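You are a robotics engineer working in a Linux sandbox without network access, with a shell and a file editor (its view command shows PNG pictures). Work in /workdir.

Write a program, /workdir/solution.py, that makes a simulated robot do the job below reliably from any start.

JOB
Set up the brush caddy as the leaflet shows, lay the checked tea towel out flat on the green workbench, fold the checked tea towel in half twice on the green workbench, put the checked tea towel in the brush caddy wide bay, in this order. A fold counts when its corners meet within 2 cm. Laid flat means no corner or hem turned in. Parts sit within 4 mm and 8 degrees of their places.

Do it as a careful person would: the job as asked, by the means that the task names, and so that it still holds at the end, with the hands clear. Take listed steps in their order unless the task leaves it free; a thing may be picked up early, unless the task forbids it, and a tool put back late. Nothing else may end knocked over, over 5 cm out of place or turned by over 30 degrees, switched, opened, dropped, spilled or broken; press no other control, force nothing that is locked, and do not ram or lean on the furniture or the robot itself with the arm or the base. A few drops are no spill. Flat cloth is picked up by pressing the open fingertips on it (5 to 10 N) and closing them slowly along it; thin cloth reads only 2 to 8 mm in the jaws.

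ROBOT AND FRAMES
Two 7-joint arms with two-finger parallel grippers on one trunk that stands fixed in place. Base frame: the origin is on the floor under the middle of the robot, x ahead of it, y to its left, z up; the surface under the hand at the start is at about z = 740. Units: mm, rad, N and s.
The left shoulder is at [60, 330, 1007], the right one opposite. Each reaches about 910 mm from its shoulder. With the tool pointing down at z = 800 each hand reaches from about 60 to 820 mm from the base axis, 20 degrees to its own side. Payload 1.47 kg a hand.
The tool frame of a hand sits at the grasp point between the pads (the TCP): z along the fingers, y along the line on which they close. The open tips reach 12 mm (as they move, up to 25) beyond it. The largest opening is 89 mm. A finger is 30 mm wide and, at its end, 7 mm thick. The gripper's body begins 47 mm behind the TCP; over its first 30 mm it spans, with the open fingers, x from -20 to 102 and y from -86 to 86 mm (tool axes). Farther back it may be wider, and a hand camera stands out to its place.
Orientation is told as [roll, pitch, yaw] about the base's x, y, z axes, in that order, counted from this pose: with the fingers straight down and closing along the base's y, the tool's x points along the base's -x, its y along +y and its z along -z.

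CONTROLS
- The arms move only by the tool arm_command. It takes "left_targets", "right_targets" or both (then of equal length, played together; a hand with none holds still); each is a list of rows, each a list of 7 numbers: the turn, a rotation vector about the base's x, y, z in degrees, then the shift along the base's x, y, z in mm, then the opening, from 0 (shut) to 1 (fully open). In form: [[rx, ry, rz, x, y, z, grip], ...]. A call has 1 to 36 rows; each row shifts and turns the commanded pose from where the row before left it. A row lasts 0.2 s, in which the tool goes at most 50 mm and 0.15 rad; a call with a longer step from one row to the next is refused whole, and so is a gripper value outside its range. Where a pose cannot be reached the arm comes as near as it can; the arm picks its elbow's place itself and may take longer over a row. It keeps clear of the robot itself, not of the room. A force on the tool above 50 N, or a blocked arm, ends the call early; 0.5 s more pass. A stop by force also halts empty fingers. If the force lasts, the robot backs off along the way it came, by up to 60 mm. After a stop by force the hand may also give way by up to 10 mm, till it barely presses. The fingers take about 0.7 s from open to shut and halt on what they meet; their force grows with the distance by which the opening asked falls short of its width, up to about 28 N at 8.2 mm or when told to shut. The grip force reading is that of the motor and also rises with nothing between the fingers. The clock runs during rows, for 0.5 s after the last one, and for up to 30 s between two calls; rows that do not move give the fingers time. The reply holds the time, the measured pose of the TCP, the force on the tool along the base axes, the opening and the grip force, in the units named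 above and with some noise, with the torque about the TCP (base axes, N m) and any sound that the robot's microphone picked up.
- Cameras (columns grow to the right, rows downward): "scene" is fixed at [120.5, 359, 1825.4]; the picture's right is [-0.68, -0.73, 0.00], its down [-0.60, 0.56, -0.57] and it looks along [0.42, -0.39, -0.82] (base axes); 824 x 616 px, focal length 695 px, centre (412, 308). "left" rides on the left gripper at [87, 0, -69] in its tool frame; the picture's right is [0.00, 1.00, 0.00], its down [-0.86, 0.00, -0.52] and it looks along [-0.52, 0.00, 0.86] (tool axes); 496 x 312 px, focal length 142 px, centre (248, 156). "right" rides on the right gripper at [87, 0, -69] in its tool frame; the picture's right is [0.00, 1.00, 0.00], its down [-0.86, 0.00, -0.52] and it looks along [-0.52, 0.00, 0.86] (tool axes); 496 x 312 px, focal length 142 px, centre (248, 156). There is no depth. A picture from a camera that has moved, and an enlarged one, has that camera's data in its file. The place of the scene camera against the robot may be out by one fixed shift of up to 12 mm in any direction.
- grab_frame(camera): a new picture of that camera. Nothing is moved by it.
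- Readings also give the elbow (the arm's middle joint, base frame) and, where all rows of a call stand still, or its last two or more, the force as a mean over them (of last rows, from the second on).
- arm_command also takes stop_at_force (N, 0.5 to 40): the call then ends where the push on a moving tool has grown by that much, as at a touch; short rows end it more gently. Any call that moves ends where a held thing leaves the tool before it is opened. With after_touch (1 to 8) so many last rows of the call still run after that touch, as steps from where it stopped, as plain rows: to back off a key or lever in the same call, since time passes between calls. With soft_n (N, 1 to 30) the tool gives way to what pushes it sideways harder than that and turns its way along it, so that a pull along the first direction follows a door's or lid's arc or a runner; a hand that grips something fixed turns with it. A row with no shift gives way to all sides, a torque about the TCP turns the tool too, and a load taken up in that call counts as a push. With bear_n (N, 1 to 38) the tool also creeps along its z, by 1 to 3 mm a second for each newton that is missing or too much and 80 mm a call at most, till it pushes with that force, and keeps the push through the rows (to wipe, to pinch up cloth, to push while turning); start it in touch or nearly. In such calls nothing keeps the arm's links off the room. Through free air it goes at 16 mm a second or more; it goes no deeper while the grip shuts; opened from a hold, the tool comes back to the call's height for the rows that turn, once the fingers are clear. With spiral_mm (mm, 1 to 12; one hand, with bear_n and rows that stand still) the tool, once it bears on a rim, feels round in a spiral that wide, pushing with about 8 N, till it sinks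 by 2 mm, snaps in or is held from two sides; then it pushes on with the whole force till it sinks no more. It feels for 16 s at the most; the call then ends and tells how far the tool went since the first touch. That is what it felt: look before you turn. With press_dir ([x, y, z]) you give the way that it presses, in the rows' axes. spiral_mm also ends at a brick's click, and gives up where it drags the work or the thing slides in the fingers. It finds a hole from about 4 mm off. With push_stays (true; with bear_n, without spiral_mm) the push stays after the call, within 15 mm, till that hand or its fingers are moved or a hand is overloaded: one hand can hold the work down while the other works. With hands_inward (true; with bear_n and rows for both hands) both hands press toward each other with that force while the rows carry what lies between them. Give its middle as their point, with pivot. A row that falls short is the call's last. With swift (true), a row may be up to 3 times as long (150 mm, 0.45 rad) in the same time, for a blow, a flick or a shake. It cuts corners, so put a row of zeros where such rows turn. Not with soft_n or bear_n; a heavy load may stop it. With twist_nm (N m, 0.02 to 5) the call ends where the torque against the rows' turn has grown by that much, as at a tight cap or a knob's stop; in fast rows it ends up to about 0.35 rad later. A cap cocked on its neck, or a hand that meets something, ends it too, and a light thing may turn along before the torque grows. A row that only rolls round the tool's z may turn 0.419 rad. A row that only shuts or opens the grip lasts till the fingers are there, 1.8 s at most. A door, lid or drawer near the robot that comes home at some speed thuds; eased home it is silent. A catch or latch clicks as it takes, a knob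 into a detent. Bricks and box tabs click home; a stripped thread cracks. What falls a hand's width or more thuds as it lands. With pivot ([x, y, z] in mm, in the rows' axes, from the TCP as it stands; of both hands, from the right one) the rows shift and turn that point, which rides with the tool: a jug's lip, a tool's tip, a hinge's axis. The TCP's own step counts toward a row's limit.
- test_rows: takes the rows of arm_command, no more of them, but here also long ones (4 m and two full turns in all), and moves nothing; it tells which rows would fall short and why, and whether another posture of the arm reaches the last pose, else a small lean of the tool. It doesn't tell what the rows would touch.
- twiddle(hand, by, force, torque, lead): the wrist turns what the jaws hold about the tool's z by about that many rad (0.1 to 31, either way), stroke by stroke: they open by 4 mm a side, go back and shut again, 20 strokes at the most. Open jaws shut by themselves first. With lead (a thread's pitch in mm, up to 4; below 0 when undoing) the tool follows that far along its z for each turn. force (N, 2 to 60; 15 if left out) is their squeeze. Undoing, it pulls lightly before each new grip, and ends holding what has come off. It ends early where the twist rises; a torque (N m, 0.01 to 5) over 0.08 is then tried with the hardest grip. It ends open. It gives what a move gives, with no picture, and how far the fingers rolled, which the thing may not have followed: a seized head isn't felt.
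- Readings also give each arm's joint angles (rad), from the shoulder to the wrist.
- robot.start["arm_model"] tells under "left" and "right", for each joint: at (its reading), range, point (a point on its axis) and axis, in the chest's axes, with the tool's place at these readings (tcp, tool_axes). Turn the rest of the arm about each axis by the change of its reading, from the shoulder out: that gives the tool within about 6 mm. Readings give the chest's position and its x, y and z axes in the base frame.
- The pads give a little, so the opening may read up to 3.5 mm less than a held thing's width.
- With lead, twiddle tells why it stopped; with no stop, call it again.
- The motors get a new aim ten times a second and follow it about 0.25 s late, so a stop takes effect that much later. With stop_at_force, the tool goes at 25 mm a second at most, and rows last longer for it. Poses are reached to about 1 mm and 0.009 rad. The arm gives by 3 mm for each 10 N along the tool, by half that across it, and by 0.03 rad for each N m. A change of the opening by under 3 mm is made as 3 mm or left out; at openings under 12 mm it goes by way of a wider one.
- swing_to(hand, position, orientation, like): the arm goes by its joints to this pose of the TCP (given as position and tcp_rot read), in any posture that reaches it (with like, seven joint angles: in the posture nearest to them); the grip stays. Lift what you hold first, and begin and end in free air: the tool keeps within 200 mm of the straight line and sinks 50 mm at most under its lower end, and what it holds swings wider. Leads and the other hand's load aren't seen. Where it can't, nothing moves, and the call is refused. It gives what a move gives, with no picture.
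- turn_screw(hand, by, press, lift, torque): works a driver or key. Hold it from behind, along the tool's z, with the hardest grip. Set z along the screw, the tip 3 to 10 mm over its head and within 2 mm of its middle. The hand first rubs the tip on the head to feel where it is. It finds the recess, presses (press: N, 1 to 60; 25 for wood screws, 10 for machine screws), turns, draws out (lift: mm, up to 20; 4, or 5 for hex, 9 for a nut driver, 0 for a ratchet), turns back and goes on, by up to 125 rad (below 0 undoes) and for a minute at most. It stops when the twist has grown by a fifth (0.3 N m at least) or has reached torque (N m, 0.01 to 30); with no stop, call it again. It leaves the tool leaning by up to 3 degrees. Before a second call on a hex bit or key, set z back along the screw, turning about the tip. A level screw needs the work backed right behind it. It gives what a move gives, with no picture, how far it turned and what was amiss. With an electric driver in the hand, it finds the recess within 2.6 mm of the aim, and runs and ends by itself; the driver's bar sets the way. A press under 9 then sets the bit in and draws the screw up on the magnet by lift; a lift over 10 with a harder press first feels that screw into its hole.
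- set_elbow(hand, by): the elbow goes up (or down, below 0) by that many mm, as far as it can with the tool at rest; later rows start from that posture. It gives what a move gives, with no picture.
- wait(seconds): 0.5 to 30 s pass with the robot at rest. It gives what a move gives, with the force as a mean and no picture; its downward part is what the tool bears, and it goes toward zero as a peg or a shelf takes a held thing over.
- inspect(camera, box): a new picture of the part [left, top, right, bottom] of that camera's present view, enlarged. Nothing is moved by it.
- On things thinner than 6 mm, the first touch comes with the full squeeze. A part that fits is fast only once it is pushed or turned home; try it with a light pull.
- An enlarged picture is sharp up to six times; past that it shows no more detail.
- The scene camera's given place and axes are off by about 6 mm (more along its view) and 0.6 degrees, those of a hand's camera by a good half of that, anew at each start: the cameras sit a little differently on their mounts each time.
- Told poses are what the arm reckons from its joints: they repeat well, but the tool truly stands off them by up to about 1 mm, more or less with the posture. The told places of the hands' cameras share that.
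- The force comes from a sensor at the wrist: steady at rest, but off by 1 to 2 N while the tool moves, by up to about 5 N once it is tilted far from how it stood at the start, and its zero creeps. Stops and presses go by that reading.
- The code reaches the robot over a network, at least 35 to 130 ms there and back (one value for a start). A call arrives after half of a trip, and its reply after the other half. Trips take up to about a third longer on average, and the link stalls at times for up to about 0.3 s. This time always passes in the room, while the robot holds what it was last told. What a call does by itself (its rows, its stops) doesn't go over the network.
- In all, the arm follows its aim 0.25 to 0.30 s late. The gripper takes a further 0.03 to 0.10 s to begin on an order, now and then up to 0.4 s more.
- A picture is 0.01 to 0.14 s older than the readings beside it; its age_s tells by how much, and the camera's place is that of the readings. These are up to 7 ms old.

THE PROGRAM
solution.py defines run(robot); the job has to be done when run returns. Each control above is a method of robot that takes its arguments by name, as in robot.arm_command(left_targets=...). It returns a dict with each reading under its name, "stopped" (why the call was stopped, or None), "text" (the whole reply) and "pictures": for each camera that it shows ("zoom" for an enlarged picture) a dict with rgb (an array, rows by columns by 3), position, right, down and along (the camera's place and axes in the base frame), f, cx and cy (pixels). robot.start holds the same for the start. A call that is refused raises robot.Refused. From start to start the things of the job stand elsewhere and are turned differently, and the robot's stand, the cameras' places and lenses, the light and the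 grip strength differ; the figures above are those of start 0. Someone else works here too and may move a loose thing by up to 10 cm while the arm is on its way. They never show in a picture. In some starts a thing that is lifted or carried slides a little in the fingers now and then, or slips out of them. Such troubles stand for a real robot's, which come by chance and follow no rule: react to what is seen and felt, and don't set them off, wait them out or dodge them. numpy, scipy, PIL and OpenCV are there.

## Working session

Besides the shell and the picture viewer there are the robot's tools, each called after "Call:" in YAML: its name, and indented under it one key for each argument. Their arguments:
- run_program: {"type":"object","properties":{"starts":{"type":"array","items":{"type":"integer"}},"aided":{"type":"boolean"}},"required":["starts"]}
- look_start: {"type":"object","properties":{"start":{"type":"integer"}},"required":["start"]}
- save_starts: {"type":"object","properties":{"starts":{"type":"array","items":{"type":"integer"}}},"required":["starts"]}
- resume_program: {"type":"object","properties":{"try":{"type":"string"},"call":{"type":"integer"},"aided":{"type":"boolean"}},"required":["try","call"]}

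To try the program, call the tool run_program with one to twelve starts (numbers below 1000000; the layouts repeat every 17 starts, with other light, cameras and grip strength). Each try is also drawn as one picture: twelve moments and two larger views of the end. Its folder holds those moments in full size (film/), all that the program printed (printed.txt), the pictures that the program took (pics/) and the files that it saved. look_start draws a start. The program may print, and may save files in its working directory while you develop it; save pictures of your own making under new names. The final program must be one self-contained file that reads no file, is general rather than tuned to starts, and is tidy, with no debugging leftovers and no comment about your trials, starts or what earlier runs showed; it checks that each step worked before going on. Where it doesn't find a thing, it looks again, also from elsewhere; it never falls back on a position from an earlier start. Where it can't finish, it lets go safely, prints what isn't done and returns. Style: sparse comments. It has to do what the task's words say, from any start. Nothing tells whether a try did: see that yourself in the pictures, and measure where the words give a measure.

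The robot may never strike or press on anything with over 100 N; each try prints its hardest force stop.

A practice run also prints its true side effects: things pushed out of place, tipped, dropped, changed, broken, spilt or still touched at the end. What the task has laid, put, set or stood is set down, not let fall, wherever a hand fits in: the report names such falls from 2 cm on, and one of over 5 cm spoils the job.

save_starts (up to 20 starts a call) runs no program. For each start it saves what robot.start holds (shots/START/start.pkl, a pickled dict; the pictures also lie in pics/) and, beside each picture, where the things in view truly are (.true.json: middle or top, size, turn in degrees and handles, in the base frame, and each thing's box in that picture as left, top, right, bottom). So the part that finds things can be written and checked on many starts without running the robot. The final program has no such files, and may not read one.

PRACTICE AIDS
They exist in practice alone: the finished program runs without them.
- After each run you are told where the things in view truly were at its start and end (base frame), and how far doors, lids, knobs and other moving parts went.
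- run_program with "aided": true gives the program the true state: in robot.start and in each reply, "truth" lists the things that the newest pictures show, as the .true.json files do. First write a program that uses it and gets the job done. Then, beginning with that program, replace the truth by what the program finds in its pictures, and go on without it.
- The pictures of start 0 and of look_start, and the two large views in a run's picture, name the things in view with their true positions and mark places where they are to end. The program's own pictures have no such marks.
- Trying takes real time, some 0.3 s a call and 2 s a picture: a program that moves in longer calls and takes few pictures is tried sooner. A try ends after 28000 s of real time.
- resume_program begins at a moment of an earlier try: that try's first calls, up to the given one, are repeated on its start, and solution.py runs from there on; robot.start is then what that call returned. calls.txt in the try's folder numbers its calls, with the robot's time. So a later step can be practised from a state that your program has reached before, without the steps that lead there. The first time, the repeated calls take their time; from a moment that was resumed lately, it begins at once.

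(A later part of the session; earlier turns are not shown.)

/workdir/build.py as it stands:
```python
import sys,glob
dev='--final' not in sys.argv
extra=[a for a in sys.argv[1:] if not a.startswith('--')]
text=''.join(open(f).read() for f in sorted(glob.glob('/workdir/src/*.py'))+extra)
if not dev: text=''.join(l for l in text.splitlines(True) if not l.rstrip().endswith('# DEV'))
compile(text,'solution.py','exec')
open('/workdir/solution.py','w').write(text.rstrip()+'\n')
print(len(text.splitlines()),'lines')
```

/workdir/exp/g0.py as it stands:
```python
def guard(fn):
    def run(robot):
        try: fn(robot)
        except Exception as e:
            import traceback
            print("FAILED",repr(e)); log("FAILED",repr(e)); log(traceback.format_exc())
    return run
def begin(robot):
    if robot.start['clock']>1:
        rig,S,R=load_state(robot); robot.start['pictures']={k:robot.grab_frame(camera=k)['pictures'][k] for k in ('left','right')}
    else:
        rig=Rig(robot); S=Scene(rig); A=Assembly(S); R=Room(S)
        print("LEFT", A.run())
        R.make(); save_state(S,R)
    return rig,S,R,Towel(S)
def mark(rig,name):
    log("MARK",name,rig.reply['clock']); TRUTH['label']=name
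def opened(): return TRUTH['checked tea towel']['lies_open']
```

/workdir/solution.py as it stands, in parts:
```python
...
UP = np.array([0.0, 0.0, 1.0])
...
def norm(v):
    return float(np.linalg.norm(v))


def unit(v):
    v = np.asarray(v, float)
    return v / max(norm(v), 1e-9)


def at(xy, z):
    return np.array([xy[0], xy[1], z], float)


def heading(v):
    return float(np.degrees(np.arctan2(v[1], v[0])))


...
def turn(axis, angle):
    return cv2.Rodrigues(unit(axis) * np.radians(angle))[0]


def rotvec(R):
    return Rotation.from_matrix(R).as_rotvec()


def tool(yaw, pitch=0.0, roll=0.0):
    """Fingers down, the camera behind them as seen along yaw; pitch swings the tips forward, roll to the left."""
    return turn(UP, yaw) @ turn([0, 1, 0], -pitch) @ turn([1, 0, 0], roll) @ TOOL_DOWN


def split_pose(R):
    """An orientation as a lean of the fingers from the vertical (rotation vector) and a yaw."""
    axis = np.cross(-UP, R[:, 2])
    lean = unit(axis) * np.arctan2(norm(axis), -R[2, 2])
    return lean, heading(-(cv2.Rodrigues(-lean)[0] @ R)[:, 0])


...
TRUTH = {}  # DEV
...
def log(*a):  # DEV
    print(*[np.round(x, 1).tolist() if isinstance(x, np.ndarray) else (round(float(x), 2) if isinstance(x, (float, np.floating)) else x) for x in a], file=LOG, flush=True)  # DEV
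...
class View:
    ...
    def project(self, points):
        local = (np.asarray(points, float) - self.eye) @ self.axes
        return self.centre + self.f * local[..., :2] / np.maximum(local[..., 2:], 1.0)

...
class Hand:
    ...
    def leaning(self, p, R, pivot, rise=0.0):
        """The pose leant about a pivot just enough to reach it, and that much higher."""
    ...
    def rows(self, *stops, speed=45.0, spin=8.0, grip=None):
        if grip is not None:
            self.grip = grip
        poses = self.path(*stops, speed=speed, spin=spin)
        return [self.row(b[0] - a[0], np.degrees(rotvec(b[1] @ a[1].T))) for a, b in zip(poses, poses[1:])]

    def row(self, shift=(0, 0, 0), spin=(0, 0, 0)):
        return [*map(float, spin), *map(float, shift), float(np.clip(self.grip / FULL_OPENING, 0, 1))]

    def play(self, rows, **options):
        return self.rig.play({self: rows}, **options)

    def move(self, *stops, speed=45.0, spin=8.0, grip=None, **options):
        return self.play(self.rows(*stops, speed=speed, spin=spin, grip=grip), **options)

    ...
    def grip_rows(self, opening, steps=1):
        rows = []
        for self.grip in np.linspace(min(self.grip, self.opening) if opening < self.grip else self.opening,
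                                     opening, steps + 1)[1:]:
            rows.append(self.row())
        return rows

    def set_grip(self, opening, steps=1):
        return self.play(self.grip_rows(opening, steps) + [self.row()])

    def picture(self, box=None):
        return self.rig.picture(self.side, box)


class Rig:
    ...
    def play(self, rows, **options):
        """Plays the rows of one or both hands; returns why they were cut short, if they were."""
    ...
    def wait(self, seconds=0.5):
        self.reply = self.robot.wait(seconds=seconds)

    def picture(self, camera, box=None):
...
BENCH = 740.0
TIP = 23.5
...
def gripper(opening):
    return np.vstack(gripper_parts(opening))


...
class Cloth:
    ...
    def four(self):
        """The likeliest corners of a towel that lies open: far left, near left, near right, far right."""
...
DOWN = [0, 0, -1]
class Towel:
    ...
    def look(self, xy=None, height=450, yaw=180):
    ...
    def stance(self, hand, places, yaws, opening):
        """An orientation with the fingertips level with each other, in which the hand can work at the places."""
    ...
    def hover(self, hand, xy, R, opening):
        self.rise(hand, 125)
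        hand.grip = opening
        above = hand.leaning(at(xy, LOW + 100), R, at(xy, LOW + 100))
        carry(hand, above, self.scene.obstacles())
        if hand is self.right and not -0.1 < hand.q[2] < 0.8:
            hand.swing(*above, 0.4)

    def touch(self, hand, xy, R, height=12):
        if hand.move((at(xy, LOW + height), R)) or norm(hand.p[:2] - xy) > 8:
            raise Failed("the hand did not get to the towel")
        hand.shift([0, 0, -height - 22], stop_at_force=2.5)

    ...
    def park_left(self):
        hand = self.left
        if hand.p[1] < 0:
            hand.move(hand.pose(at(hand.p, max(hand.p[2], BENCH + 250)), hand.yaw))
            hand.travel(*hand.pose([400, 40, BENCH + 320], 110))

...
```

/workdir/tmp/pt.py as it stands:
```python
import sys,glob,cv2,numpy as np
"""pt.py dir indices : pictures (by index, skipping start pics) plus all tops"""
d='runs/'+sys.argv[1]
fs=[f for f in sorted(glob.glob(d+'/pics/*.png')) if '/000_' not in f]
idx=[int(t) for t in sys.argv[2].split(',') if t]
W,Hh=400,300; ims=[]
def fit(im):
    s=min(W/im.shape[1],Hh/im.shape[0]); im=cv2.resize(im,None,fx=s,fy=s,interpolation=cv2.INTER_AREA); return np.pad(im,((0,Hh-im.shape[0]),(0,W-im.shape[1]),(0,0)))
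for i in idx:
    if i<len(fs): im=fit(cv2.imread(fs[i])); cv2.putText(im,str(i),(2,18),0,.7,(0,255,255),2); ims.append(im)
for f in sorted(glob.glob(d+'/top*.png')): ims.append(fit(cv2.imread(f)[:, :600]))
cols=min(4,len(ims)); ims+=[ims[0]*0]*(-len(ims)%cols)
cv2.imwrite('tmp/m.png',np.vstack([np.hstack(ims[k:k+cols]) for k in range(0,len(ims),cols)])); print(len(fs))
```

```bash
cd /workdir && cat src/10_kin.py src/50_grasp.py src/40_vantage.py && cat runs/060_start8/calls.txt | tail -12 | cut -c1-160 && tail -40 runs/060_start8/solution.py && tail -30 runs/061_start8/solution.py
```

```text
# ---------------------------------------------------------------- kinematics

JOINT_ROOM = np.array([0.2, 0.2, 0.2, 0.62, 0.3, 0.2, 0.2])


class Chain:
    """Forward and inverse kinematics of one arm, in the base frame."""

    def __init__(self, start, side):
        model = start["arm_model"][side]
        axes, origin = np.array(start["chest axes"]).T, np.array(start["chest position"])
        self.zero = np.array(model["at"])
        self.low, self.high = np.array(model["range"]).T
        self.points = np.array(model["point"]) @ axes.T + origin
        self.axes = np.array([unit(a) for a in model["axis"]]) @ axes.T
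        self.tcp = axes @ np.array(model["tcp"]) + origin
        self.frame = axes @ np.array(model["tool_axes"]).T
        self.shoulder = self.points[0]
        self.sign = np.sign(self.axes[0][2])

    def forward(self, q):
        R, t = np.eye(3), np.zeros(3)
        points, axes = np.zeros((7, 3)), np.zeros((7, 3))
        for i in range(7):
            points[i], axes[i] = R @ self.points[i] + t, R @ self.axes[i]
            step = cv2.Rodrigues(axes[i] * (q[i] - self.zero[i]))[0]
            R, t = step @ R, step @ (t - points[i]) + points[i]
        return R @ self.tcp + t, R @ self.frame, points, axes

    def track(self, q, p, R, rounds=40, swivel=0.0):
        """Joint angles near q for a pose, with the elbow kept up; None if it is out of reach."""
        q = np.array(q, float)
        for n in range(rounds):
            now, frame, points, axes = self.forward(q)
            error = np.r_[(p - now) / 300, cv2.Rodrigues(R @ frame.T)[0].ravel()]
            if n > 2 and norm(error) < 0.003:
                return q
            J = np.vstack([np.cross(axes, now - points).T / 300, axes.T])
            inverse = J.T @ np.linalg.inv(J @ J.T + 1e-3 * np.eye(6))
            step = inverse @ error
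            if n < 6:
                step -= (np.eye(7) - inverse @ J)[:, 2] * 0.4 * (q[2] - swivel)
            q += step * min(1.0, 0.4 / max(np.abs(step).max(), 1e-9))
        return None

    def posture(self, p, R, swivel=0.0):
        """The elbow-up posture for a pose, whatever the joint limits; None if it is out of reach."""
        q = np.array([self.sign * np.radians(heading(p - self.shoulder)), 0.0, 0, 1.7, 0, 1.2, 0])
        q[6] -= self.sign * np.radians(wrap(split_pose(R)[1] - split_pose(self.forward(q)[1])[1]))
        q = self.track(q, p, R, 60, swivel)
        if q is not None:
            q[[4, 6]] = wrap(q[[4, 6]], 2 * np.pi)
        return q

    def solve(self, p, R, swivel=0.0):
        """The same, but only if it leaves every joint some room."""
        q = self.posture(np.asarray(p, float), R, swivel)
        if q is None or np.any(q < self.low + JOINT_ROOM) or np.any(q > self.high - np.minimum(JOINT_ROOM, 0.3)):
            return None
        return q


# ---------------------------------------------------------------- planning grasps

SPARE = 12.0
HOVER = 48.0


def gripper_parts(opening):
    """Points on the two fingers, on the body and wrist, and on the camera, in the tool frame."""
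    half = opening / 2
    profile = np.vstack([[(half, TIP), (half + 7, TIP), (half + 7, 14), (half + 13, 12), (half + 13, 0)],
                         np.linspace((half + 13, -18), (52 + 0.43 * opening, -40 - 0.26 * opening), 6)])
    fingers = [np.array([(x, side * y, z) for x in (-15, -5, 5, 15) for y, z in profile]) for side in (-1, 1)]
    across = np.linspace(-53, 53, 10)
    body = np.vstack([grid(np.linspace(-28, 28, 6), across, -47), grid([-31, 31], across, -59),
                      grid([-38, 38], across, np.arange(-71, -140, -13)), *[circle(50, z, 20) for z in range(-150, -250, -16)]])
    camera = np.vstack([grid(np.linspace(38, 102, 7), np.linspace(-25, 25, 5), -55), grid(102, [-25, -12, 0, 12, 25], [-70, -85])])
    return *fingers, body, camera


def gripper(opening):
    return np.vstack(gripper_parts(opening))


def close_view(hand, points, margin=25.0):
    """An enlarged picture that holds the points, less what the gripper itself hides."""
    *fingers, body, _ = gripper_parts(hand.opening)
    own = [finger[finger[:, 2] > -35] for finger in fingers] + [body[body[:, 2] > -60]]
    return zoom(hand, points, margin).without([hand.p + part @ hand.R.T for part in own])


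def clearance(points, blocks):
    """The least distance between a set of points and the blocks."""
    offset = points[..., None, :2] - blocks[:, :2]
    ahead = offset[..., 0] * blocks[:, 4] + offset[..., 1] * blocks[:, 5]
    along = np.abs(ahead) - blocks[:, 2]
    across = np.abs(offset[..., 1] * blocks[:, 4] - offset[..., 0] * blocks[:, 5]) - blocks[:, 3]
    flat = np.hypot(np.maximum(along, 0), np.maximum(across, 0)) + np.minimum(np.maximum(along, across), 0) - blocks[:, 6]
    over = (points[..., None, 2] - blocks[:, 7] - ahead * blocks[:, 8]) / np.hypot(1, blocks[:, 8])
    gaps = np.where((flat > 0) & (over > 0), np.hypot(flat, over), np.maximum(flat, over))
    return gaps.min((-1, -2), initial=100)


def posed(points, poses):
    return np.array([p + points @ R.T for p, R in poses])


def carry(hand, goal, blocks, load=np.zeros((0, 3))):
    """Up, across and down to a pose, as low as the things on the way allow."""
    points, best = np.vstack([gripper(hand.opening if len(load) else hand.grip), load]), None
    foot = load[np.argmin(load @ hand.R[2])] if len(load) else np.zeros(3)
    for z in np.arange(BENCH + 110, BENCH + 330, 20):
        tops = [(p, R) if p[2] >= z else hand.leaning(at(p, z), R, at(p, z) + R @ foot) for p, R in ((hand.p, hand.R), goal)]
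        across = hand.path(*tops, speed=15, spin=5)[len(hand.path(tops[0], speed=15, spin=5)) - 1:]
        gap = clearance(posed(points, across), blocks[blocks[:, 7] > z - 190]).min()
        if best is None or gap > best[0] + 1:
            best = gap, tops
        if gap > 14:
            break
    log("CARRY", z, best[0])  # DEV
    if norm(best[1][0][0] - hand.p) > 2:
        hand.move(best[1][0])
    hand.travel(*best[1][1])
    hand.move(goal, speed=30)


def stances(thing, hold, blocks, picking=False):
    """The poses with which the open gripper can have a hold on a thing, each with a cost, the roomiest first."""
    poses = [(thing.centre + frame @ hold[1], frame @ hold[2]) for frame in thing.frames()]
    points = posed(gripper(thing.width + SPARE), poses)
    near = np.linalg.norm(blocks[:, :2] - thing.centre[:2], axis=1) < 260 + blocks[:, 2:4].max(1)
    gaps = clearance(points, blocks[near & (blocks[:, 7] > max(thing.floor + 1, points[..., 2].min() - 11))])
    eyes = posed(CAMERA[None], poses) + HOVER * UP
    sights = clearance(eyes + (thing.centre + (thing.centre[2] - thing.floor) / 2 * UP - eyes) * np.linspace(0.2, 0.9, 12)[:, None],
                       blocks[near]) if picking else np.full(len(poses), 100)
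    found = [(max(0, 11 - gap) ** 2 / 8 + 4 * (sight < 3), pose)
             for gap, sight, pose, low in zip(gaps, sights, poses, points[..., 2].min(1))
             if gap > 2 and low > thing.floor + 2 and pose[1][2, 2] < (-0.68 if thing.upright else -0.5)]
    return sorted(found, key=lambda stance: stance[0])


def best_stance(hand, found, rise, blocks):
    """The cheapest of the stances that a hand can take and rise from."""
    def cost(stance):
        p, R = stance[1]
        return (stance[0] + ((norm(p[:2] - hand.chain.shoulder[:2]) - 470) / 170) ** 2
                + (wrap(split_pose(R)[1] - hand.bearing(p) + 180) / 140) ** 2)

    for stance in sorted(found, key=cost):
        p, R = stance[1]
        if abs(wrap(split_pose(R)[1] - hand.bearing(p))) < 12 or norm(p - 250 * R[:, 2] - hand.chain.shoulder) > 760:
            continue
        q = hand.chain.solve(p + rise * UP, R)
        q = hand.chain.solve(p, R) if q is not None else None
        if q is not None and abs(q[5]) > 0.25:
            joints = hand.chain.forward(q)[2]
            if clearance(np.linspace(joints[3], joints[5], 8), blocks) > 65:
                return cost(stance) + 10 * max(0, 0.7 - q[5]), stance[1]
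    return np.inf, None


class Move:
    """Which hand takes a part where, and with what poses."""

    def __init__(self, cost, hand, part, pick, goal, place):
        self.cost, self.hand, self.part, self.pick, self.goal, self.place = cost, hand, part, pick, goal, place

    def carried(self):
        """The part where the hand holds it now."""
        R = self.hand.R @ self.pick[1].T
        return self.part.moved(self.hand.p - R @ self.pick[0], R)

    def load(self):
        """Points on the held part, in the tool frame."""
        return (self.part.hull() - self.pick[0]) @ self.pick[1]


def plan_move(hands, part, goal, depth, blocks):
    """The cheapest way to take a part to a goal that is entered from depth above; None if there is none."""
    best = None
    for hold in sorted(part.holds(), key=lambda hold: hold[0]):
        if best and hold[0] + 1 > best.cost:
            break
        places = stances(goal, hold, blocks)
        picks = places and stances(part, hold, blocks, True)
        if not picks or best and hold[0] + picks[0][0] + places[0][0] + 1 > best.cost:
            continue
        for hand in hands:
            first, pick = best_stance(hand, picks, HOVER, blocks)
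            second, place = best_stance(hand, places if pick else [], max(HOVER, depth + SPARE), blocks)
            if place and (best is None or hold[0] + first + second < best.cost):
                best = Move(hold[0] + first + second, hand, part, pick, goal, place)
    return best


# ---------------------------------------------------------------- taking pictures

CAMERA_AXES = np.array([[0.0, 1, 0], [-0.857, 0, -0.515], [-0.515, 0, 0.857]])
CRUISE = BENCH + 225


def zoom(hand, points, margin=25.0):
    """An enlarged picture that holds the points."""
    whole = hand.rig.robot.start["pictures"][hand.side]
    size = np.array(whole["rgb"].shape[1::-1])
    local = ((np.array(points) - hand.p) @ hand.R - CAMERA) @ CAMERA_AXES.T
    depth = np.maximum(local[:, 2:], 30)
    pixels, room = size / 2 + whole["f"] * local[:, :2] / depth, margin * whole["f"] / depth
    low, high = (pixels - room).min(0), (pixels + room).max(0)
    box = size * np.clip(((high - low) / size).max(), 0.2, 1)
    corner = np.clip((low + high - box) / 2, 0, size - box)
    return hand.picture([*corner, *(corner + box)])


def panorama(hand):
    """Four pictures that cover what the fingers leave free."""
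    return [hand.picture([u, v, u + 149, v + 94]) for u in (100, 247) for v in (0, 90)]


def eye_at(eye, R):
    return np.asarray(eye, float) - R @ CAMERA, R


def look_down(hand, target, distance, yaw, slant=0):
    """Takes the camera over the target, slanted as little from the given slant as its reach needs."""
    axis = at(-perp(direction(hand.bearing(target))), 0)
    for angle in sorted(range(-30, 55, 6), key=lambda a: abs(a - slant)):
        lean = turn(axis, angle)
        p, R = eye_at(target + lean @ UP * distance, lean @ tool(yaw, -10))
        p[2] = max(p[2], CRUISE)
        if hand.reaches(p, R):
            return hand.travel(p, R)
    raise Failed("the camera cannot get there")


def calibrate(hand, caddy, far_views):
    """Learns how the camera sits from pictures of the caddy's holes and pegs; returns the caddy."""
    lens, rims = hand.lens, joined(Caddy.HOLE_RIMS, Caddy.PEG_RIMS)
    target, views, marks = caddy.point([95, 0, 25]), [], []
    for off, slant in ((90, 0), (180, 0), (180, 24), (270, 0)):
        look_down(hand, target, 260, hand.bearing(target) + off, slant)
        views.append(zoom(hand, caddy.point(grid([45, 150], [-90, 90], 25)), 8))
        x = slide(views[-1:], lambda x, view: Caddy(*x).carry(rims), np.r_[caddy.xy, caddy.yaw], 14)
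        marks.append(views[-1].project(Caddy(*x).point(rims[0])))

    def contours(x, view):
        lens.error = x[4:]
        return Caddy(*x[:4]).carry(rims)

    def misses(x):
        shapes = [contours(x, view)[0] for view in views]
        return np.r_[np.ravel([view.project(points) - mark for view, points, mark in zip(views, shapes, marks)]) / 15,
                     (x - guess) / spread]

    guess = np.r_[caddy.xy, caddy.yaw, 0, lens.error]
    spread = np.r_[20, 20, 5, 1, [0.006] * 3, [3.5] * 3]
    x, _ = refine(views, contours, least_squares(misses, guess, x_scale=spread).x, spread, (3, 3, 2, 1.2))
    x, _ = refine(views + far_views, contours, x, spread, (4, 3, 2, 1.2))
    x, share = refine(views, contours, x, spread / 1000, (1.2,))
    log("CAL", hand.side, x[:4], np.degrees(x[4:7]) * 10, x[7:], share)  # DEV
    lens.error = x[4:] if share > 0.6 else guess[4:]
    if share <= 0.6:
        raise Failed("the caddy is not where it was seen")
    return Caddy(*x[:4])


438 673.2 s arm_command
439 677.6 s arm_command
440 679.7 s arm_command
441 681.2 s arm_command
442 684.4 s arm_command
443 684.4 s inspect
444 685.4 s arm_command
445 687.4 s arm_command
446 687.5 s inspect
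447 687.5 s inspect
448 687.5 s inspect
449 687.6 s inspect
    hand=T.right; T.rise(hand,125); hand.grip=FULL_OPENING; hand.travel(*hand.leaning(*eye_at(at(xy+[0,0],BENCH+h),tool(180,-13)),at(xy,BENCH+h)))
    zoom(hand,at(xy,BENCH)+grid([-40,40],[-50,50],0),5)
def sweep(T,tip,inward,start=60,by=80,force=4):
    hand=T.right; xy=tip+start*inward
    yaws=sorted((heading(inward)+s for s in (-90,90)),key=lambda yaw:abs(wrap(yaw-hand.bearing(xy)+180)))
    R=T.stance(hand,[xy,xy-by/2*inward],yaws,by); T.hover(hand,xy,R,0); T.touch(hand,xy,R,25)
    outward=-at(unit(R[:2,1]),0)*np.sign(R[:2,1]@inward); rows=[hand.row()]; n=int(by/8)
    for hand.grip in np.linspace(0,by,n+1)[1:]: rows.append(hand.row(by/n/2*outward))
    hand.play(rows+[hand.row()]*2,bear_n=force,press_dir=DOWN); hand.move(hand.p+60*UP)
def pat(T,xy,yaw,secs,force=8):
    hand=T.right; R=T.stance(hand,[xy],[yaw,yaw+180],0); T.hover(hand,xy,R,0); T.touch(hand,xy,R,30)
    hand.play([hand.row()]*3,bear_n=force,press_dir=DOWN,push_stays=True); T.rig.wait(secs); corners(T,'  pressed'); hand.move(hand.p+60*UP)
def sweep2(T,hinge,inward,start,end,secs,force=6):
    hand=T.right; xy=hinge+start*inward; by=start-end
    yaws=sorted((heading(inward)+s for s in (-90,90)),key=lambda yaw:abs(wrap(yaw-hand.bearing(xy)+180)))
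    R=T.stance(hand,[xy,xy-by/2*inward],yaws,by); T.hover(hand,xy,R,0); T.touch(hand,xy,R,25)
    outward=-at(unit(R[:2,1]),0)*np.sign(R[:2,1]@inward); n=int(by/8); grips=np.linspace(0,by,n+1)[1:]
    for part in np.array_split(grips,3):
        rows=[]
        for hand.grip in part: rows.append(hand.row(by/n/2*outward))
        hand.play(rows+[hand.row()],bear_n=force,press_dir=DOWN,push_stays=True); corners(T,'  at %d z%.1f open %.0f'%(hand.grip,hand.p[2],hand.opening))
    T.rig.wait(secs); corners(T,'  held'); zoom(hand,at(hinge,BENCH)+grid([-40,40],[-50,50],0),5); hand.move(hand.p+60*UP)
def watch(T,p):
    hand=T.left
    zoom(hand,np.array(p,float)+grid([-45,45],[-45,45],[-25,25]),5)
def drag(T,jobs):
    Rs={}
    for hand,(a,b) in jobs.items():
        Rs[hand]=R=T.stance(hand,[a,b],[90,135] if hand is T.left else [270,225],0); T.hover(hand,a,R,0); T.touch(hand,a,R,25)
    n=int(max(norm(b-a) for a,b in jobs.values())/10)+1
    T.rig.play({h:[h.row()]+[h.row(at(b-h.p[:2],0)/n)]*n+[h.row()] for h,(a,b) in jobs.items()},bear_n=4,press_dir=DOWN)
@guard
def run(robot):
    rig,S,R,T=begin(robot); L,H=T.left,T.right
    C=corners(T,'start')[:,:2]; B=C[3]+[-22,-24]; A=C[2]; d=75
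    drag(T,{H:(B+[d,45],np.array([S.front+8,B[1]+45])),L:(A+[d,-40],np.array([S.front+8,A[1]-40]))}); corners(T,'over')
    for k in range(4):
        rig.play({h:[h.row([8,0,0])]*3 for h in (L,H)},bear_n=4,press_dir=DOWN,push_stays=True); corners(T,'back')
    rig.play({h:h.rows(h.p+25*UP,h.pose(h.p+100*UP,h.yaw)) for h in (L,H)}); C=corners(T,'up'); T.park_left(); peek(T,C[3,:2]); cl=T.look()
    T.smooth_hem(cl,True); corners(T,'smoothed'); T.look()
    R=T.stance(hand,[xy,xy-by/2*inward],yaws,by); T.hover(hand,xy,R,0); T.touch(hand,xy,R,25)
    outward=-at(unit(R[:2,1]),0)*np.sign(R[:2,1]@inward); n=int(by/8); grips=np.linspace(0,by,n+1)[1:]
    for part in np.array_split(grips,3):
        rows=[]
        for hand.grip in part: rows.append(hand.row(by/n/2*outward))
        hand.play(rows+[hand.row()],bear_n=force,press_dir=DOWN,push_stays=True); corners(T,'  at %d z%.1f open %.0f'%(hand.grip,hand.p[2],hand.opening))
    T.rig.wait(secs); corners(T,'  held'); zoom(hand,at(hinge,BENCH)+grid([-40,40],[-50,50],0),5); hand.move(hand.p+60*UP)
def watch(T,p):
    hand=T.left
    zoom(hand,np.array(p,float)+grid([-45,45],[-45,45],[-25,25]),5)
def spin1(T,centre,angle):
    hand=T.right; R=tool(180-angle/2); T.hover(hand,centre,R,FULL_OPENING); T.touch(hand,centre,R,25)
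    n=int(abs(angle)/6); hand.play([hand.row()]+[hand.row(spin=[0,0,angle/n])]*n+[hand.row()],bear_n=6,press_dir=DOWN); hand.move(hand.p+100*UP)
def spin2(T,a,b,angle,shift):
    L,H=T.left,T.right; c=(a+b)/2; n=24
    path=lambda p:[c+shift*np.sin(np.pi*s)+turn(UP,angle*s)[:2,:2]@(p-c) for s in np.arange(n+1)/n]
    rows={}
    for h,p,yaw in ((L,a,135-angle/2),(H,b,225-angle/2)):
        P=path(p); poses=[h.pose(at(q,LOW),yaw+angle*k/n) for k,q in enumerate(P)]
        print(h.side,[int(np.degrees(norm(split_pose(R)[0]))) for _,R in poses[::4]],[h.reaches(*x) for x in poses[::4]])
        T.hover(h,p,poses[0][1],0); T.touch(h,p,poses[0][1],25)
        rows[h]=[h.row()]+[h.row(y[0]-x[0],np.degrees(rotvec(y[1]@x[1].T))) for x,y in zip(poses,poses[1:])]+[h.row()]
    T.rig.play(rows,bear_n=4,press_dir=DOWN); T.rig.play({h:h.rows(h.p+25*UP,h.pose(h.p+100*UP,h.yaw)) for h in (L,H)}); T.park_left()
@guard
def run(robot):
    rig,S,R,T=begin(robot); L,H=T.left,T.right
    C=corners(T,'start')[:,:2]; out=unit(C[3]-C[1])
    pat(T,C[3]-8*out,heading(out)+90,1,5); corners(T,'patted')
    spin2(T,C[1]+55*out,C[3]-47*out,90,np.array([0,-25])); C=corners(T,'spin2')[:,:2]; T.look()
    spin1(T,C.mean(0),-90); corners(T,'spin1'); T.look()
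```

```bash
cd /workdir && cat > exp/u0.py <<'E'
def duet(T,frames,speed=25,spin=7,**options):
    hands=T.left,T.right; rows={h:[] for h in hands}; poses=[(h.p,h.R) for h in hands]
    for frame in frames:
        goals=[h.leaning(tip-TIP*R[:,2],R,tip) for h,(tip,R) in zip(hands,frame)]
        lean=[int(np.degrees(norm(rotvec(g[1]@f[1].T)))) for g,f in zip(goals,frame)]
        a,b=[p+gripper(0)@R.T for p,R in goals]; log("DUET",lean,np.linalg.norm(a[:,None]-b,axis=-1).min())
        steps=[(b[0]-a[0],np.degrees(rotvec(b[1]@a[1].T))) for a,b in zip(poses,goals)]
        n=int(np.ceil(max(max(norm(s)/speed,norm(w)/spin,0.5) for s,w in steps)))
        for hand,(s,w) in zip(hands,steps): rows[hand]+=[hand.row(s/n,w/n)]*n
        poses=goals
    return T.rig.play(rows,**options)
def tips(h): return h.p+TIP*h.R[:,2]
def shot(T,label,p,half=110):
    u=T.view.project(np.array(p,float)); T.rig.picture('scene',[u[0]-half,u[1]-half*.75,u[0]+half,u[1]+half*.75])
    t=TRUTH['checked tea towel']; C=np.array(t['own_corners']); D=np.linalg.norm(C[:,None]-C,axis=-1)
    print(label,C.astype(int).tolist(),t['lies_open'],D[np.triu_indices(4,1)].round().astype(int).tolist(),T.left.opening,T.right.opening); return C
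def fold_u(T,C,way=1,rest=True,HALF=86):
    L,H=hands=T.left,T.right; T.view=T.rig.picture('scene')
    left,right=(C[0]+C[1])/2,(C[2]+C[3])/2; aside=unit(left-right); mid=(left+right)/2
    RL=T.stance(L,[mid+HALF*aside],[heading(aside)],44); pitch=np.degrees(norm(split_pose(RL)[0])); RH=tool(heading(aside),pitch)
    print('pitch',pitch,heading(aside))
    for h,R,s in ((H,RH,-1),(L,RL,1)):
        xy=mid+s*HALF*aside-TIP*R[:2,2]; T.hover(h,xy,R,44); T.touch(h,xy,R)
    T.rig.play({h:[h.row()]*2+h.grip_rows(0,6)+[h.row()] for h in hands},bear_n=6,press_dir=DOWN)
    shot(T,'pinched',at(mid,BENCH))
    R0=[tool(90,-pitch),tool(90,pitch)]
    def pair(x,y,z,half=HALF-2): return [(np.array([x,y+s*half,BENCH+z]),R) for s,R in zip((1,-1),R0)]
    x0,y0=T.home[0],-420
    duet(T,[[(tips(h)+100*UP,h.R) for h in hands],pair(x0+215,y0,175)]); T.rig.wait(.5); shot(T,'hung',[x0+215,y0,BENCH+100])
    if rest:
        duet(T,[pair(x0+205,y0,135),pair(x0+150,y0,110),pair(x0+50,y0,30),pair(x0+30,y0,8)]); shot(T,'fold1',[x0+100,y0,BENCH])
        duet(T,[pair(x0+60,y0,70),pair(x0+120,y0,135)])
    x=max(T.scene.front+100,380); y1=-455 if way>0 else -225
    def book(y,z,s=1.0,gap=30,rolls=(-35,35)):
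        half=(HALF-2)*np.cos(np.radians(90*s))+gap/2*s
        return [(np.array([x,y+k*half,BENCH+z]),turn([1,0,0],roll*s)@turn(UP,-k*90*s)@R) for k,R,roll in zip((1,-1),R0,rolls)]
    duet(T,[pair(x,y0,175)]+[book(y0+(y1-y0)*s,175,s) for s in (.17,.33,.5)]); shot(T,'half',[x,y1,BENCH+100])
    duet(T,[book(y0+(y1-y0)*s,175,s) for s in (.67,.83,1)]); T.rig.wait(.5); shot(T,'closed',[x,y1,BENCH+100]); print(tips(L),tips(H),L.force,H.force)
    duet(T,[book(y1+way*d,z) for d,z in ((5,140),(55,112),(150,35),(170,12))],speed=20); shot(T,'laid',[x,y1+way*100,BENCH])
    lead,top=(L,H) if way>0 else (H,L); end=tips(lead); R=top.R
    lead.set_grip(20,2); lead.move(lead.p-30*lead.R[:,2],lead.p+[0,way*50,150],speed=25); shot(T,'one off',[x,y1+way*100,BENCH])
    R=turn([1,0,0],-way*50)@R; top.move(top.leaning(end+[0,0,4]-TIP*R[:,2],R,end),speed=15,spin=6)
    top.set_grip(24,3); top.move(top.p-25*top.R[:,2],top.p+100*UP,speed=25); T.park_left(); shot(T,'done',[x,y1+way*100,BENCH])
E
cat > exp/h1.py <<'E'
@guard
def run(robot):
    rig,S,R,T=begin(robot)
    cl=T.look(); C=np.array([c.tip for c in cl.four()]); print(C.round().tolist(),[round(c.score,1) for c in cl.four()])
    fold_u(T,C); T.look()
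E
python3 build.py exp/g0.py exp/h0.py exp/u0.py exp/h1.py && grep -n "^TIP\|^BENCH" solution.py
```

```text
2288 lines
679:BENCH = 740.0
680:TIP = 23.5
```

Call:
resume_program:
  try: "060_start8"
  call: 449
  aided: true

```text
start 8: the program ran to its end; ended at 754 s after 49 calls; force stops 1, the hardest at 50 N; side effects: none; picture: runs/072_start8/film.png
truly, at the start (base frame, mm): brush caddy middle [382.0, -82.0, 760.0], turned -86.0 degrees; caddy handle middle [631.0, -110.0, 791.0], turned -90.0 degrees; red tube middle [543.0, 17.0, 783.0], turned -90.0 degrees; red stencil brush middle [597.0, -33.0, 811.0], turned -90.0 degrees; paste stick middle [589.0, -85.0, 787.0], turned 156.0 degrees; yellow tube middle [543.0, -33.0, 783.0], turned -90.0 degrees; yellow stencil brush middle [597.0, 67.0, 811.0], turned -90.0 degrees; paste stick middle [553.0, -138.0, 787.0], turned -90.0 degrees; blue tube middle [703.0, 74.0, 754.0], turned -96.0 degrees; blue stencil brush middle [597.0, 17.0, 811.0], turned -90.0 degrees; paste stick middle [567.0, -261.0, 781.0], turned 5.0 degrees; checked tea towel middle [468.0, -439.0, 761.0], its own corners [[432.0, -319.0, 741.0], [421.0, -436.0, 741.0], [453.0, -550.0, 741.0], [480.0, -382.0, 742.0]], 20% lying open; green workbench top [648.0, -298.0, 740.0], turned -90.0 degrees; brush caddy wide bay top [379.0, -27.0, 748.0], turned -86.0 degrees; small yellow t-shirt middle [519.0, 437.0, 772.0], its own corners (two of the hem, then the upper outer ends) [[428.0, 407.0, 746.0], [515.0, 399.0, 742.0], [593.0, 366.0, 743.0], [487.0, 532.0, 741.0]], the middle of its top edge [608.0, 483.0, 747.0], 23% lying open; brush board middle [583.0, -58.0, 758.0], turned -90.0 degrees
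truly, at the end (base frame, mm): brush caddy middle [380.0, 18.0, 760.0], turned -87.0 degrees; caddy handle middle [382.0, -28.0, 793.0], turned -177.0 degrees; red tube middle [444.0, -55.0, 785.0], turned 137.0 degrees; red stencil brush middle [440.0, -55.0, 827.0], turned -75.0 degrees; paste stick middle [326.0, -108.0, 789.0], turned 81.0 degrees; yellow tube middle [384.0, -57.0, 785.0], turned -12.0 degrees; yellow stencil brush middle [382.0, -53.0, 827.0], turned -118.0 degrees; paste stick middle [448.0, -103.0, 789.0], turned -165.0 degrees; blue tube middle [324.0, -60.0, 785.0], turned -145.0 degrees; blue stencil brush middle [321.0, -57.0, 827.0], turned -106.0 degrees; paste stick middle [386.0, -106.0, 789.0], turned -85.0 degrees; checked tea towel middle [386.0, -323.0, 747.0], its own corners [[447.0, -399.0, 755.0], [473.0, -377.0, 746.0], [474.0, -375.0, 745.0], [418.0, -414.0, 741.0]], 28% lying open; green workbench top [648.0, -298.0, 740.0], turned -90.0 degrees; brush caddy wide bay top [377.0, 73.0, 748.0], turned -87.0 degrees; brush board middle [583.0, -41.0, 758.0], turned -90.0 degrees
[[595.0, -266.0], [281.0, -246.0], [278.0, -534.0], [583.0, -558.0]] [np.float64(0.3), np.float64(0.2), -1.0, np.float64(0.4)]
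pitch 9.0 88.41094013794753
pinched [[568, -560, 741], [582, -267, 741], [314, -239, 741], [289, -526, 741]] 0.86 [293, 409, 281, 269, 391, 288] 1.9 6.0
hung [[492, -558, 762], [533, -283, 774], [497, -261, 774], [500, -538, 772]] 0.09 [278, 297, 24, 42, 257, 277] 1.9 1.9
fold1 [[454, -560, 741], [448, -269, 741], [426, -257, 745], [441, -540, 751]] 0.48 [291, 304, 26, 25, 271, 283] 1.9 1.9
half [[425, -525, 773], [436, -355, 779], [437, -340, 777], [401, -512, 770]] 0.1 [170, 185, 27, 15, 161, 176] 1.9 1.9
closed [[454, -467, 786], [466, -432, 801], [472, -430, 794], [426, -458, 777]] 0.09 [40, 42, 31, 9, 53, 56] 1.9 1.9
[ 379.2844942 -440.1646922  914.344136 ] [ 380.38300806 -470.29622805  915.29953467] [ 0.32 -0.03  0.11] [ 1.2   0.7  -0.29]
laid [[447, -398, 756], [473, -377, 746], [474, -375, 745], [419, -414, 741]] 0.2 [35, 37, 36, 2, 66, 68] 1.9 1.9
one off [[448, -398, 755], [473, -377, 746], [474, -375, 746], [419, -414, 741]] 0.27 [34, 36, 36, 2, 66, 68] 19.9 1.9
done [[447, -399, 755], [473, -377, 746], [474, -375, 745], [418, -414, 741]] 0.28 [35, 37, 36, 2, 66, 68] 19.9 24.0
```

```bash
cd /workdir; python3 tmp/pt.py 072_start8 5,6,7,8,9,10,11,12; grep -n "DUET\|force\b" runs/072_start8/log.txt | cut -c1-220 | tail -40; tail -12 runs/072_start8/log.txt | cut -c1-250
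```

```text
20
9:   . 697.8 rt11 r 1 [431.9, -490.2, 766.9] y89 l9 j3 0.7 F [0.5, 0.6, 1.3] g 43.9 0.0 {'stop_at_force': 2.5} stopped in row 1 (right hand): the force on the tool changed by as much as was asked; the commanded pose now 
14:   . 704.0 rt20 l 1 [436.0, -311.7, 766.7] y88 l9 j3 0.4 F [0.3, 0.2, 0.8] g 43.6 0.1 {'stop_at_force': 2.5} stopped in row 1 (left hand): the force on the tool changed by as much as was asked; the commanded pose now 
17:DUET [0, 0] 59.65
18:DUET [14, 0] 78.97
21:DUET [12, 0] 74.55
22:DUET [2, 0] 61.21
23:DUET [0, 0] 57.25
24:DUET [0, 0] 57.25
27:DUET [0, 0] 57.25
28:DUET [3, 0] 61.3
31:DUET [0, 0] 57.25
32:DUET [0, 0] 69.6
33:DUET [0, 0] 82.07
34:DUET [0, 0] 84.4
37:DUET [0, 0] 62.66
38:DUET [0, 0] 42.47
39:DUET [2, 0] 15.97
42:DUET [0, 0] 14.06
43:DUET [0, 0] 14.06
44:DUET [11, 0] 16.7
45:DUET [9, 0] 16.4
52:   . 742.1 rt153 r 5 [392.7, -304.4, 837.6] y179 l12 j3 1.8 F [1.4, -2.6, -0.3] g 24.0 0.1  hardest press of base, trunk or arm so far: 51 N | stops so far: 2, the hardest at 50 N | stopped in row 3 (left hand): the f
   . 732.9 rt120 l 3 [389.6, -285.3, 819.0] y-6 l46 j3 0.9 F [0.0, 0.1, 0.4] g 19.9 0.1  the left forearm leant on something, up to 9 N | hardest press of base, trunk or arm so far: 51 N | stops so far: 1
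   . 735.3 rt129 l 8 [389.0, -234.5, 967.2] y-6 l46 j3 1.2 F [0.4, 0.0, 0.5] g 19.9 0.0  the left forearm leant on something, up to 9 N | hardest press of base, trunk or arm so far: 51 N | stops so far: 1
   . 739.1 rt146 r 9 [390.1, -304.4, 822.5] y179 l12 j3 1.7 F [2.6, -4.6, -4.9] g 1.9 27.7  right hand out of reach, approached as far as the arm can: row 9 (row 9: the arm would meet the other arm; short by 6.0 mm and 0.105 rad) | hardest press of b
   . 741.1 rt151 r 4 [390.5, -304.4, 822.8] y179 l12 j3 1.7 F [2.4, -4.4, -4.1] g 24.0 0.1  hardest press of base, trunk or arm so far: 51 N | stops so far: 1
   . 742.1 rt153 r 5 [392.7, -304.4, 837.6] y179 l12 j3 1.8 F [1.4, -2.6, -0.3] g 24.0 0.1  hardest press of base, trunk or arm so far: 51 N | stops so far: 2, the hardest at 50 N | stopped in row 3 (left hand): the force on the tool passed its limit
   . 742.9 rt154 l 6 [389.4, -231.7, 971.5] y-6 l42 j3 1.2 F [-0.9, 2.0, -0.5] g 20.8 0.0  left hand out of reach, approached as far as the arm can: row 1 (row 1: the arm would meet the other arm; short by 1.0 mm and 0.052 rad) | hardest press of bas
   . 747.6 rt159 l 20 [399.4, 39.6, 1060.2] y110 l0 j3 2.1 F [0.4, 0.1, -0.3] g 19.9 0.1  hardest press of base, trunk or arm so far: 51 N | stops so far: 2, the hardest at 50 N
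   . 749.0 rt160 l 0 [399.4, 39.8, 1060.2] y110 l0 j3 2.6 F [0.6, 0.2, -0.4] g 19.9 0.0 {'elbow': [-1.805, 0.134, 2.555, 1.895, -0.079, 1.361, -0.457]} left hand out of reach, approached as far as the arm can: row 1 | hardest press of base, trunk or 
   . 750.0 rt162 r 2 [391.9, -303.7, 889.9] y179 l11 j3 2.0 F [0.1, 0.1, 0.2] g 24.0 0.0  hardest press of base, trunk or arm so far: 51 N | stops so far: 2, the hardest at 50 N
   . 752.6 rt165 r 6 [366.4, -463.9, 1103.0] y180 l13 j3 2.4 F [0.3, 1.0, 0.8] g 88.8 0.0  hardest press of base, trunk or arm so far: 51 N | stops so far: 2, the hardest at 50 N
   . 754.2 rt167 r 0 [366.5, -463.9, 1102.6] y180 l13 j3 2.8 F [0.6, 1.0, 0.7] g 88.8 0.1 {'elbow': [-3.053, 0.721, 2.765, 2.279, -0.206, 1.33, -0.197]} right hand out of reach, approached as far as the arm can: row 1 | hardest press of base, trunk o
TOWEL [[447, -399, 755], [473, -377, 746], [474, -375, 745], [418, -414, 741]] 0.28 773.0 [35.0, 2.0, 68.0, 36.0]
```

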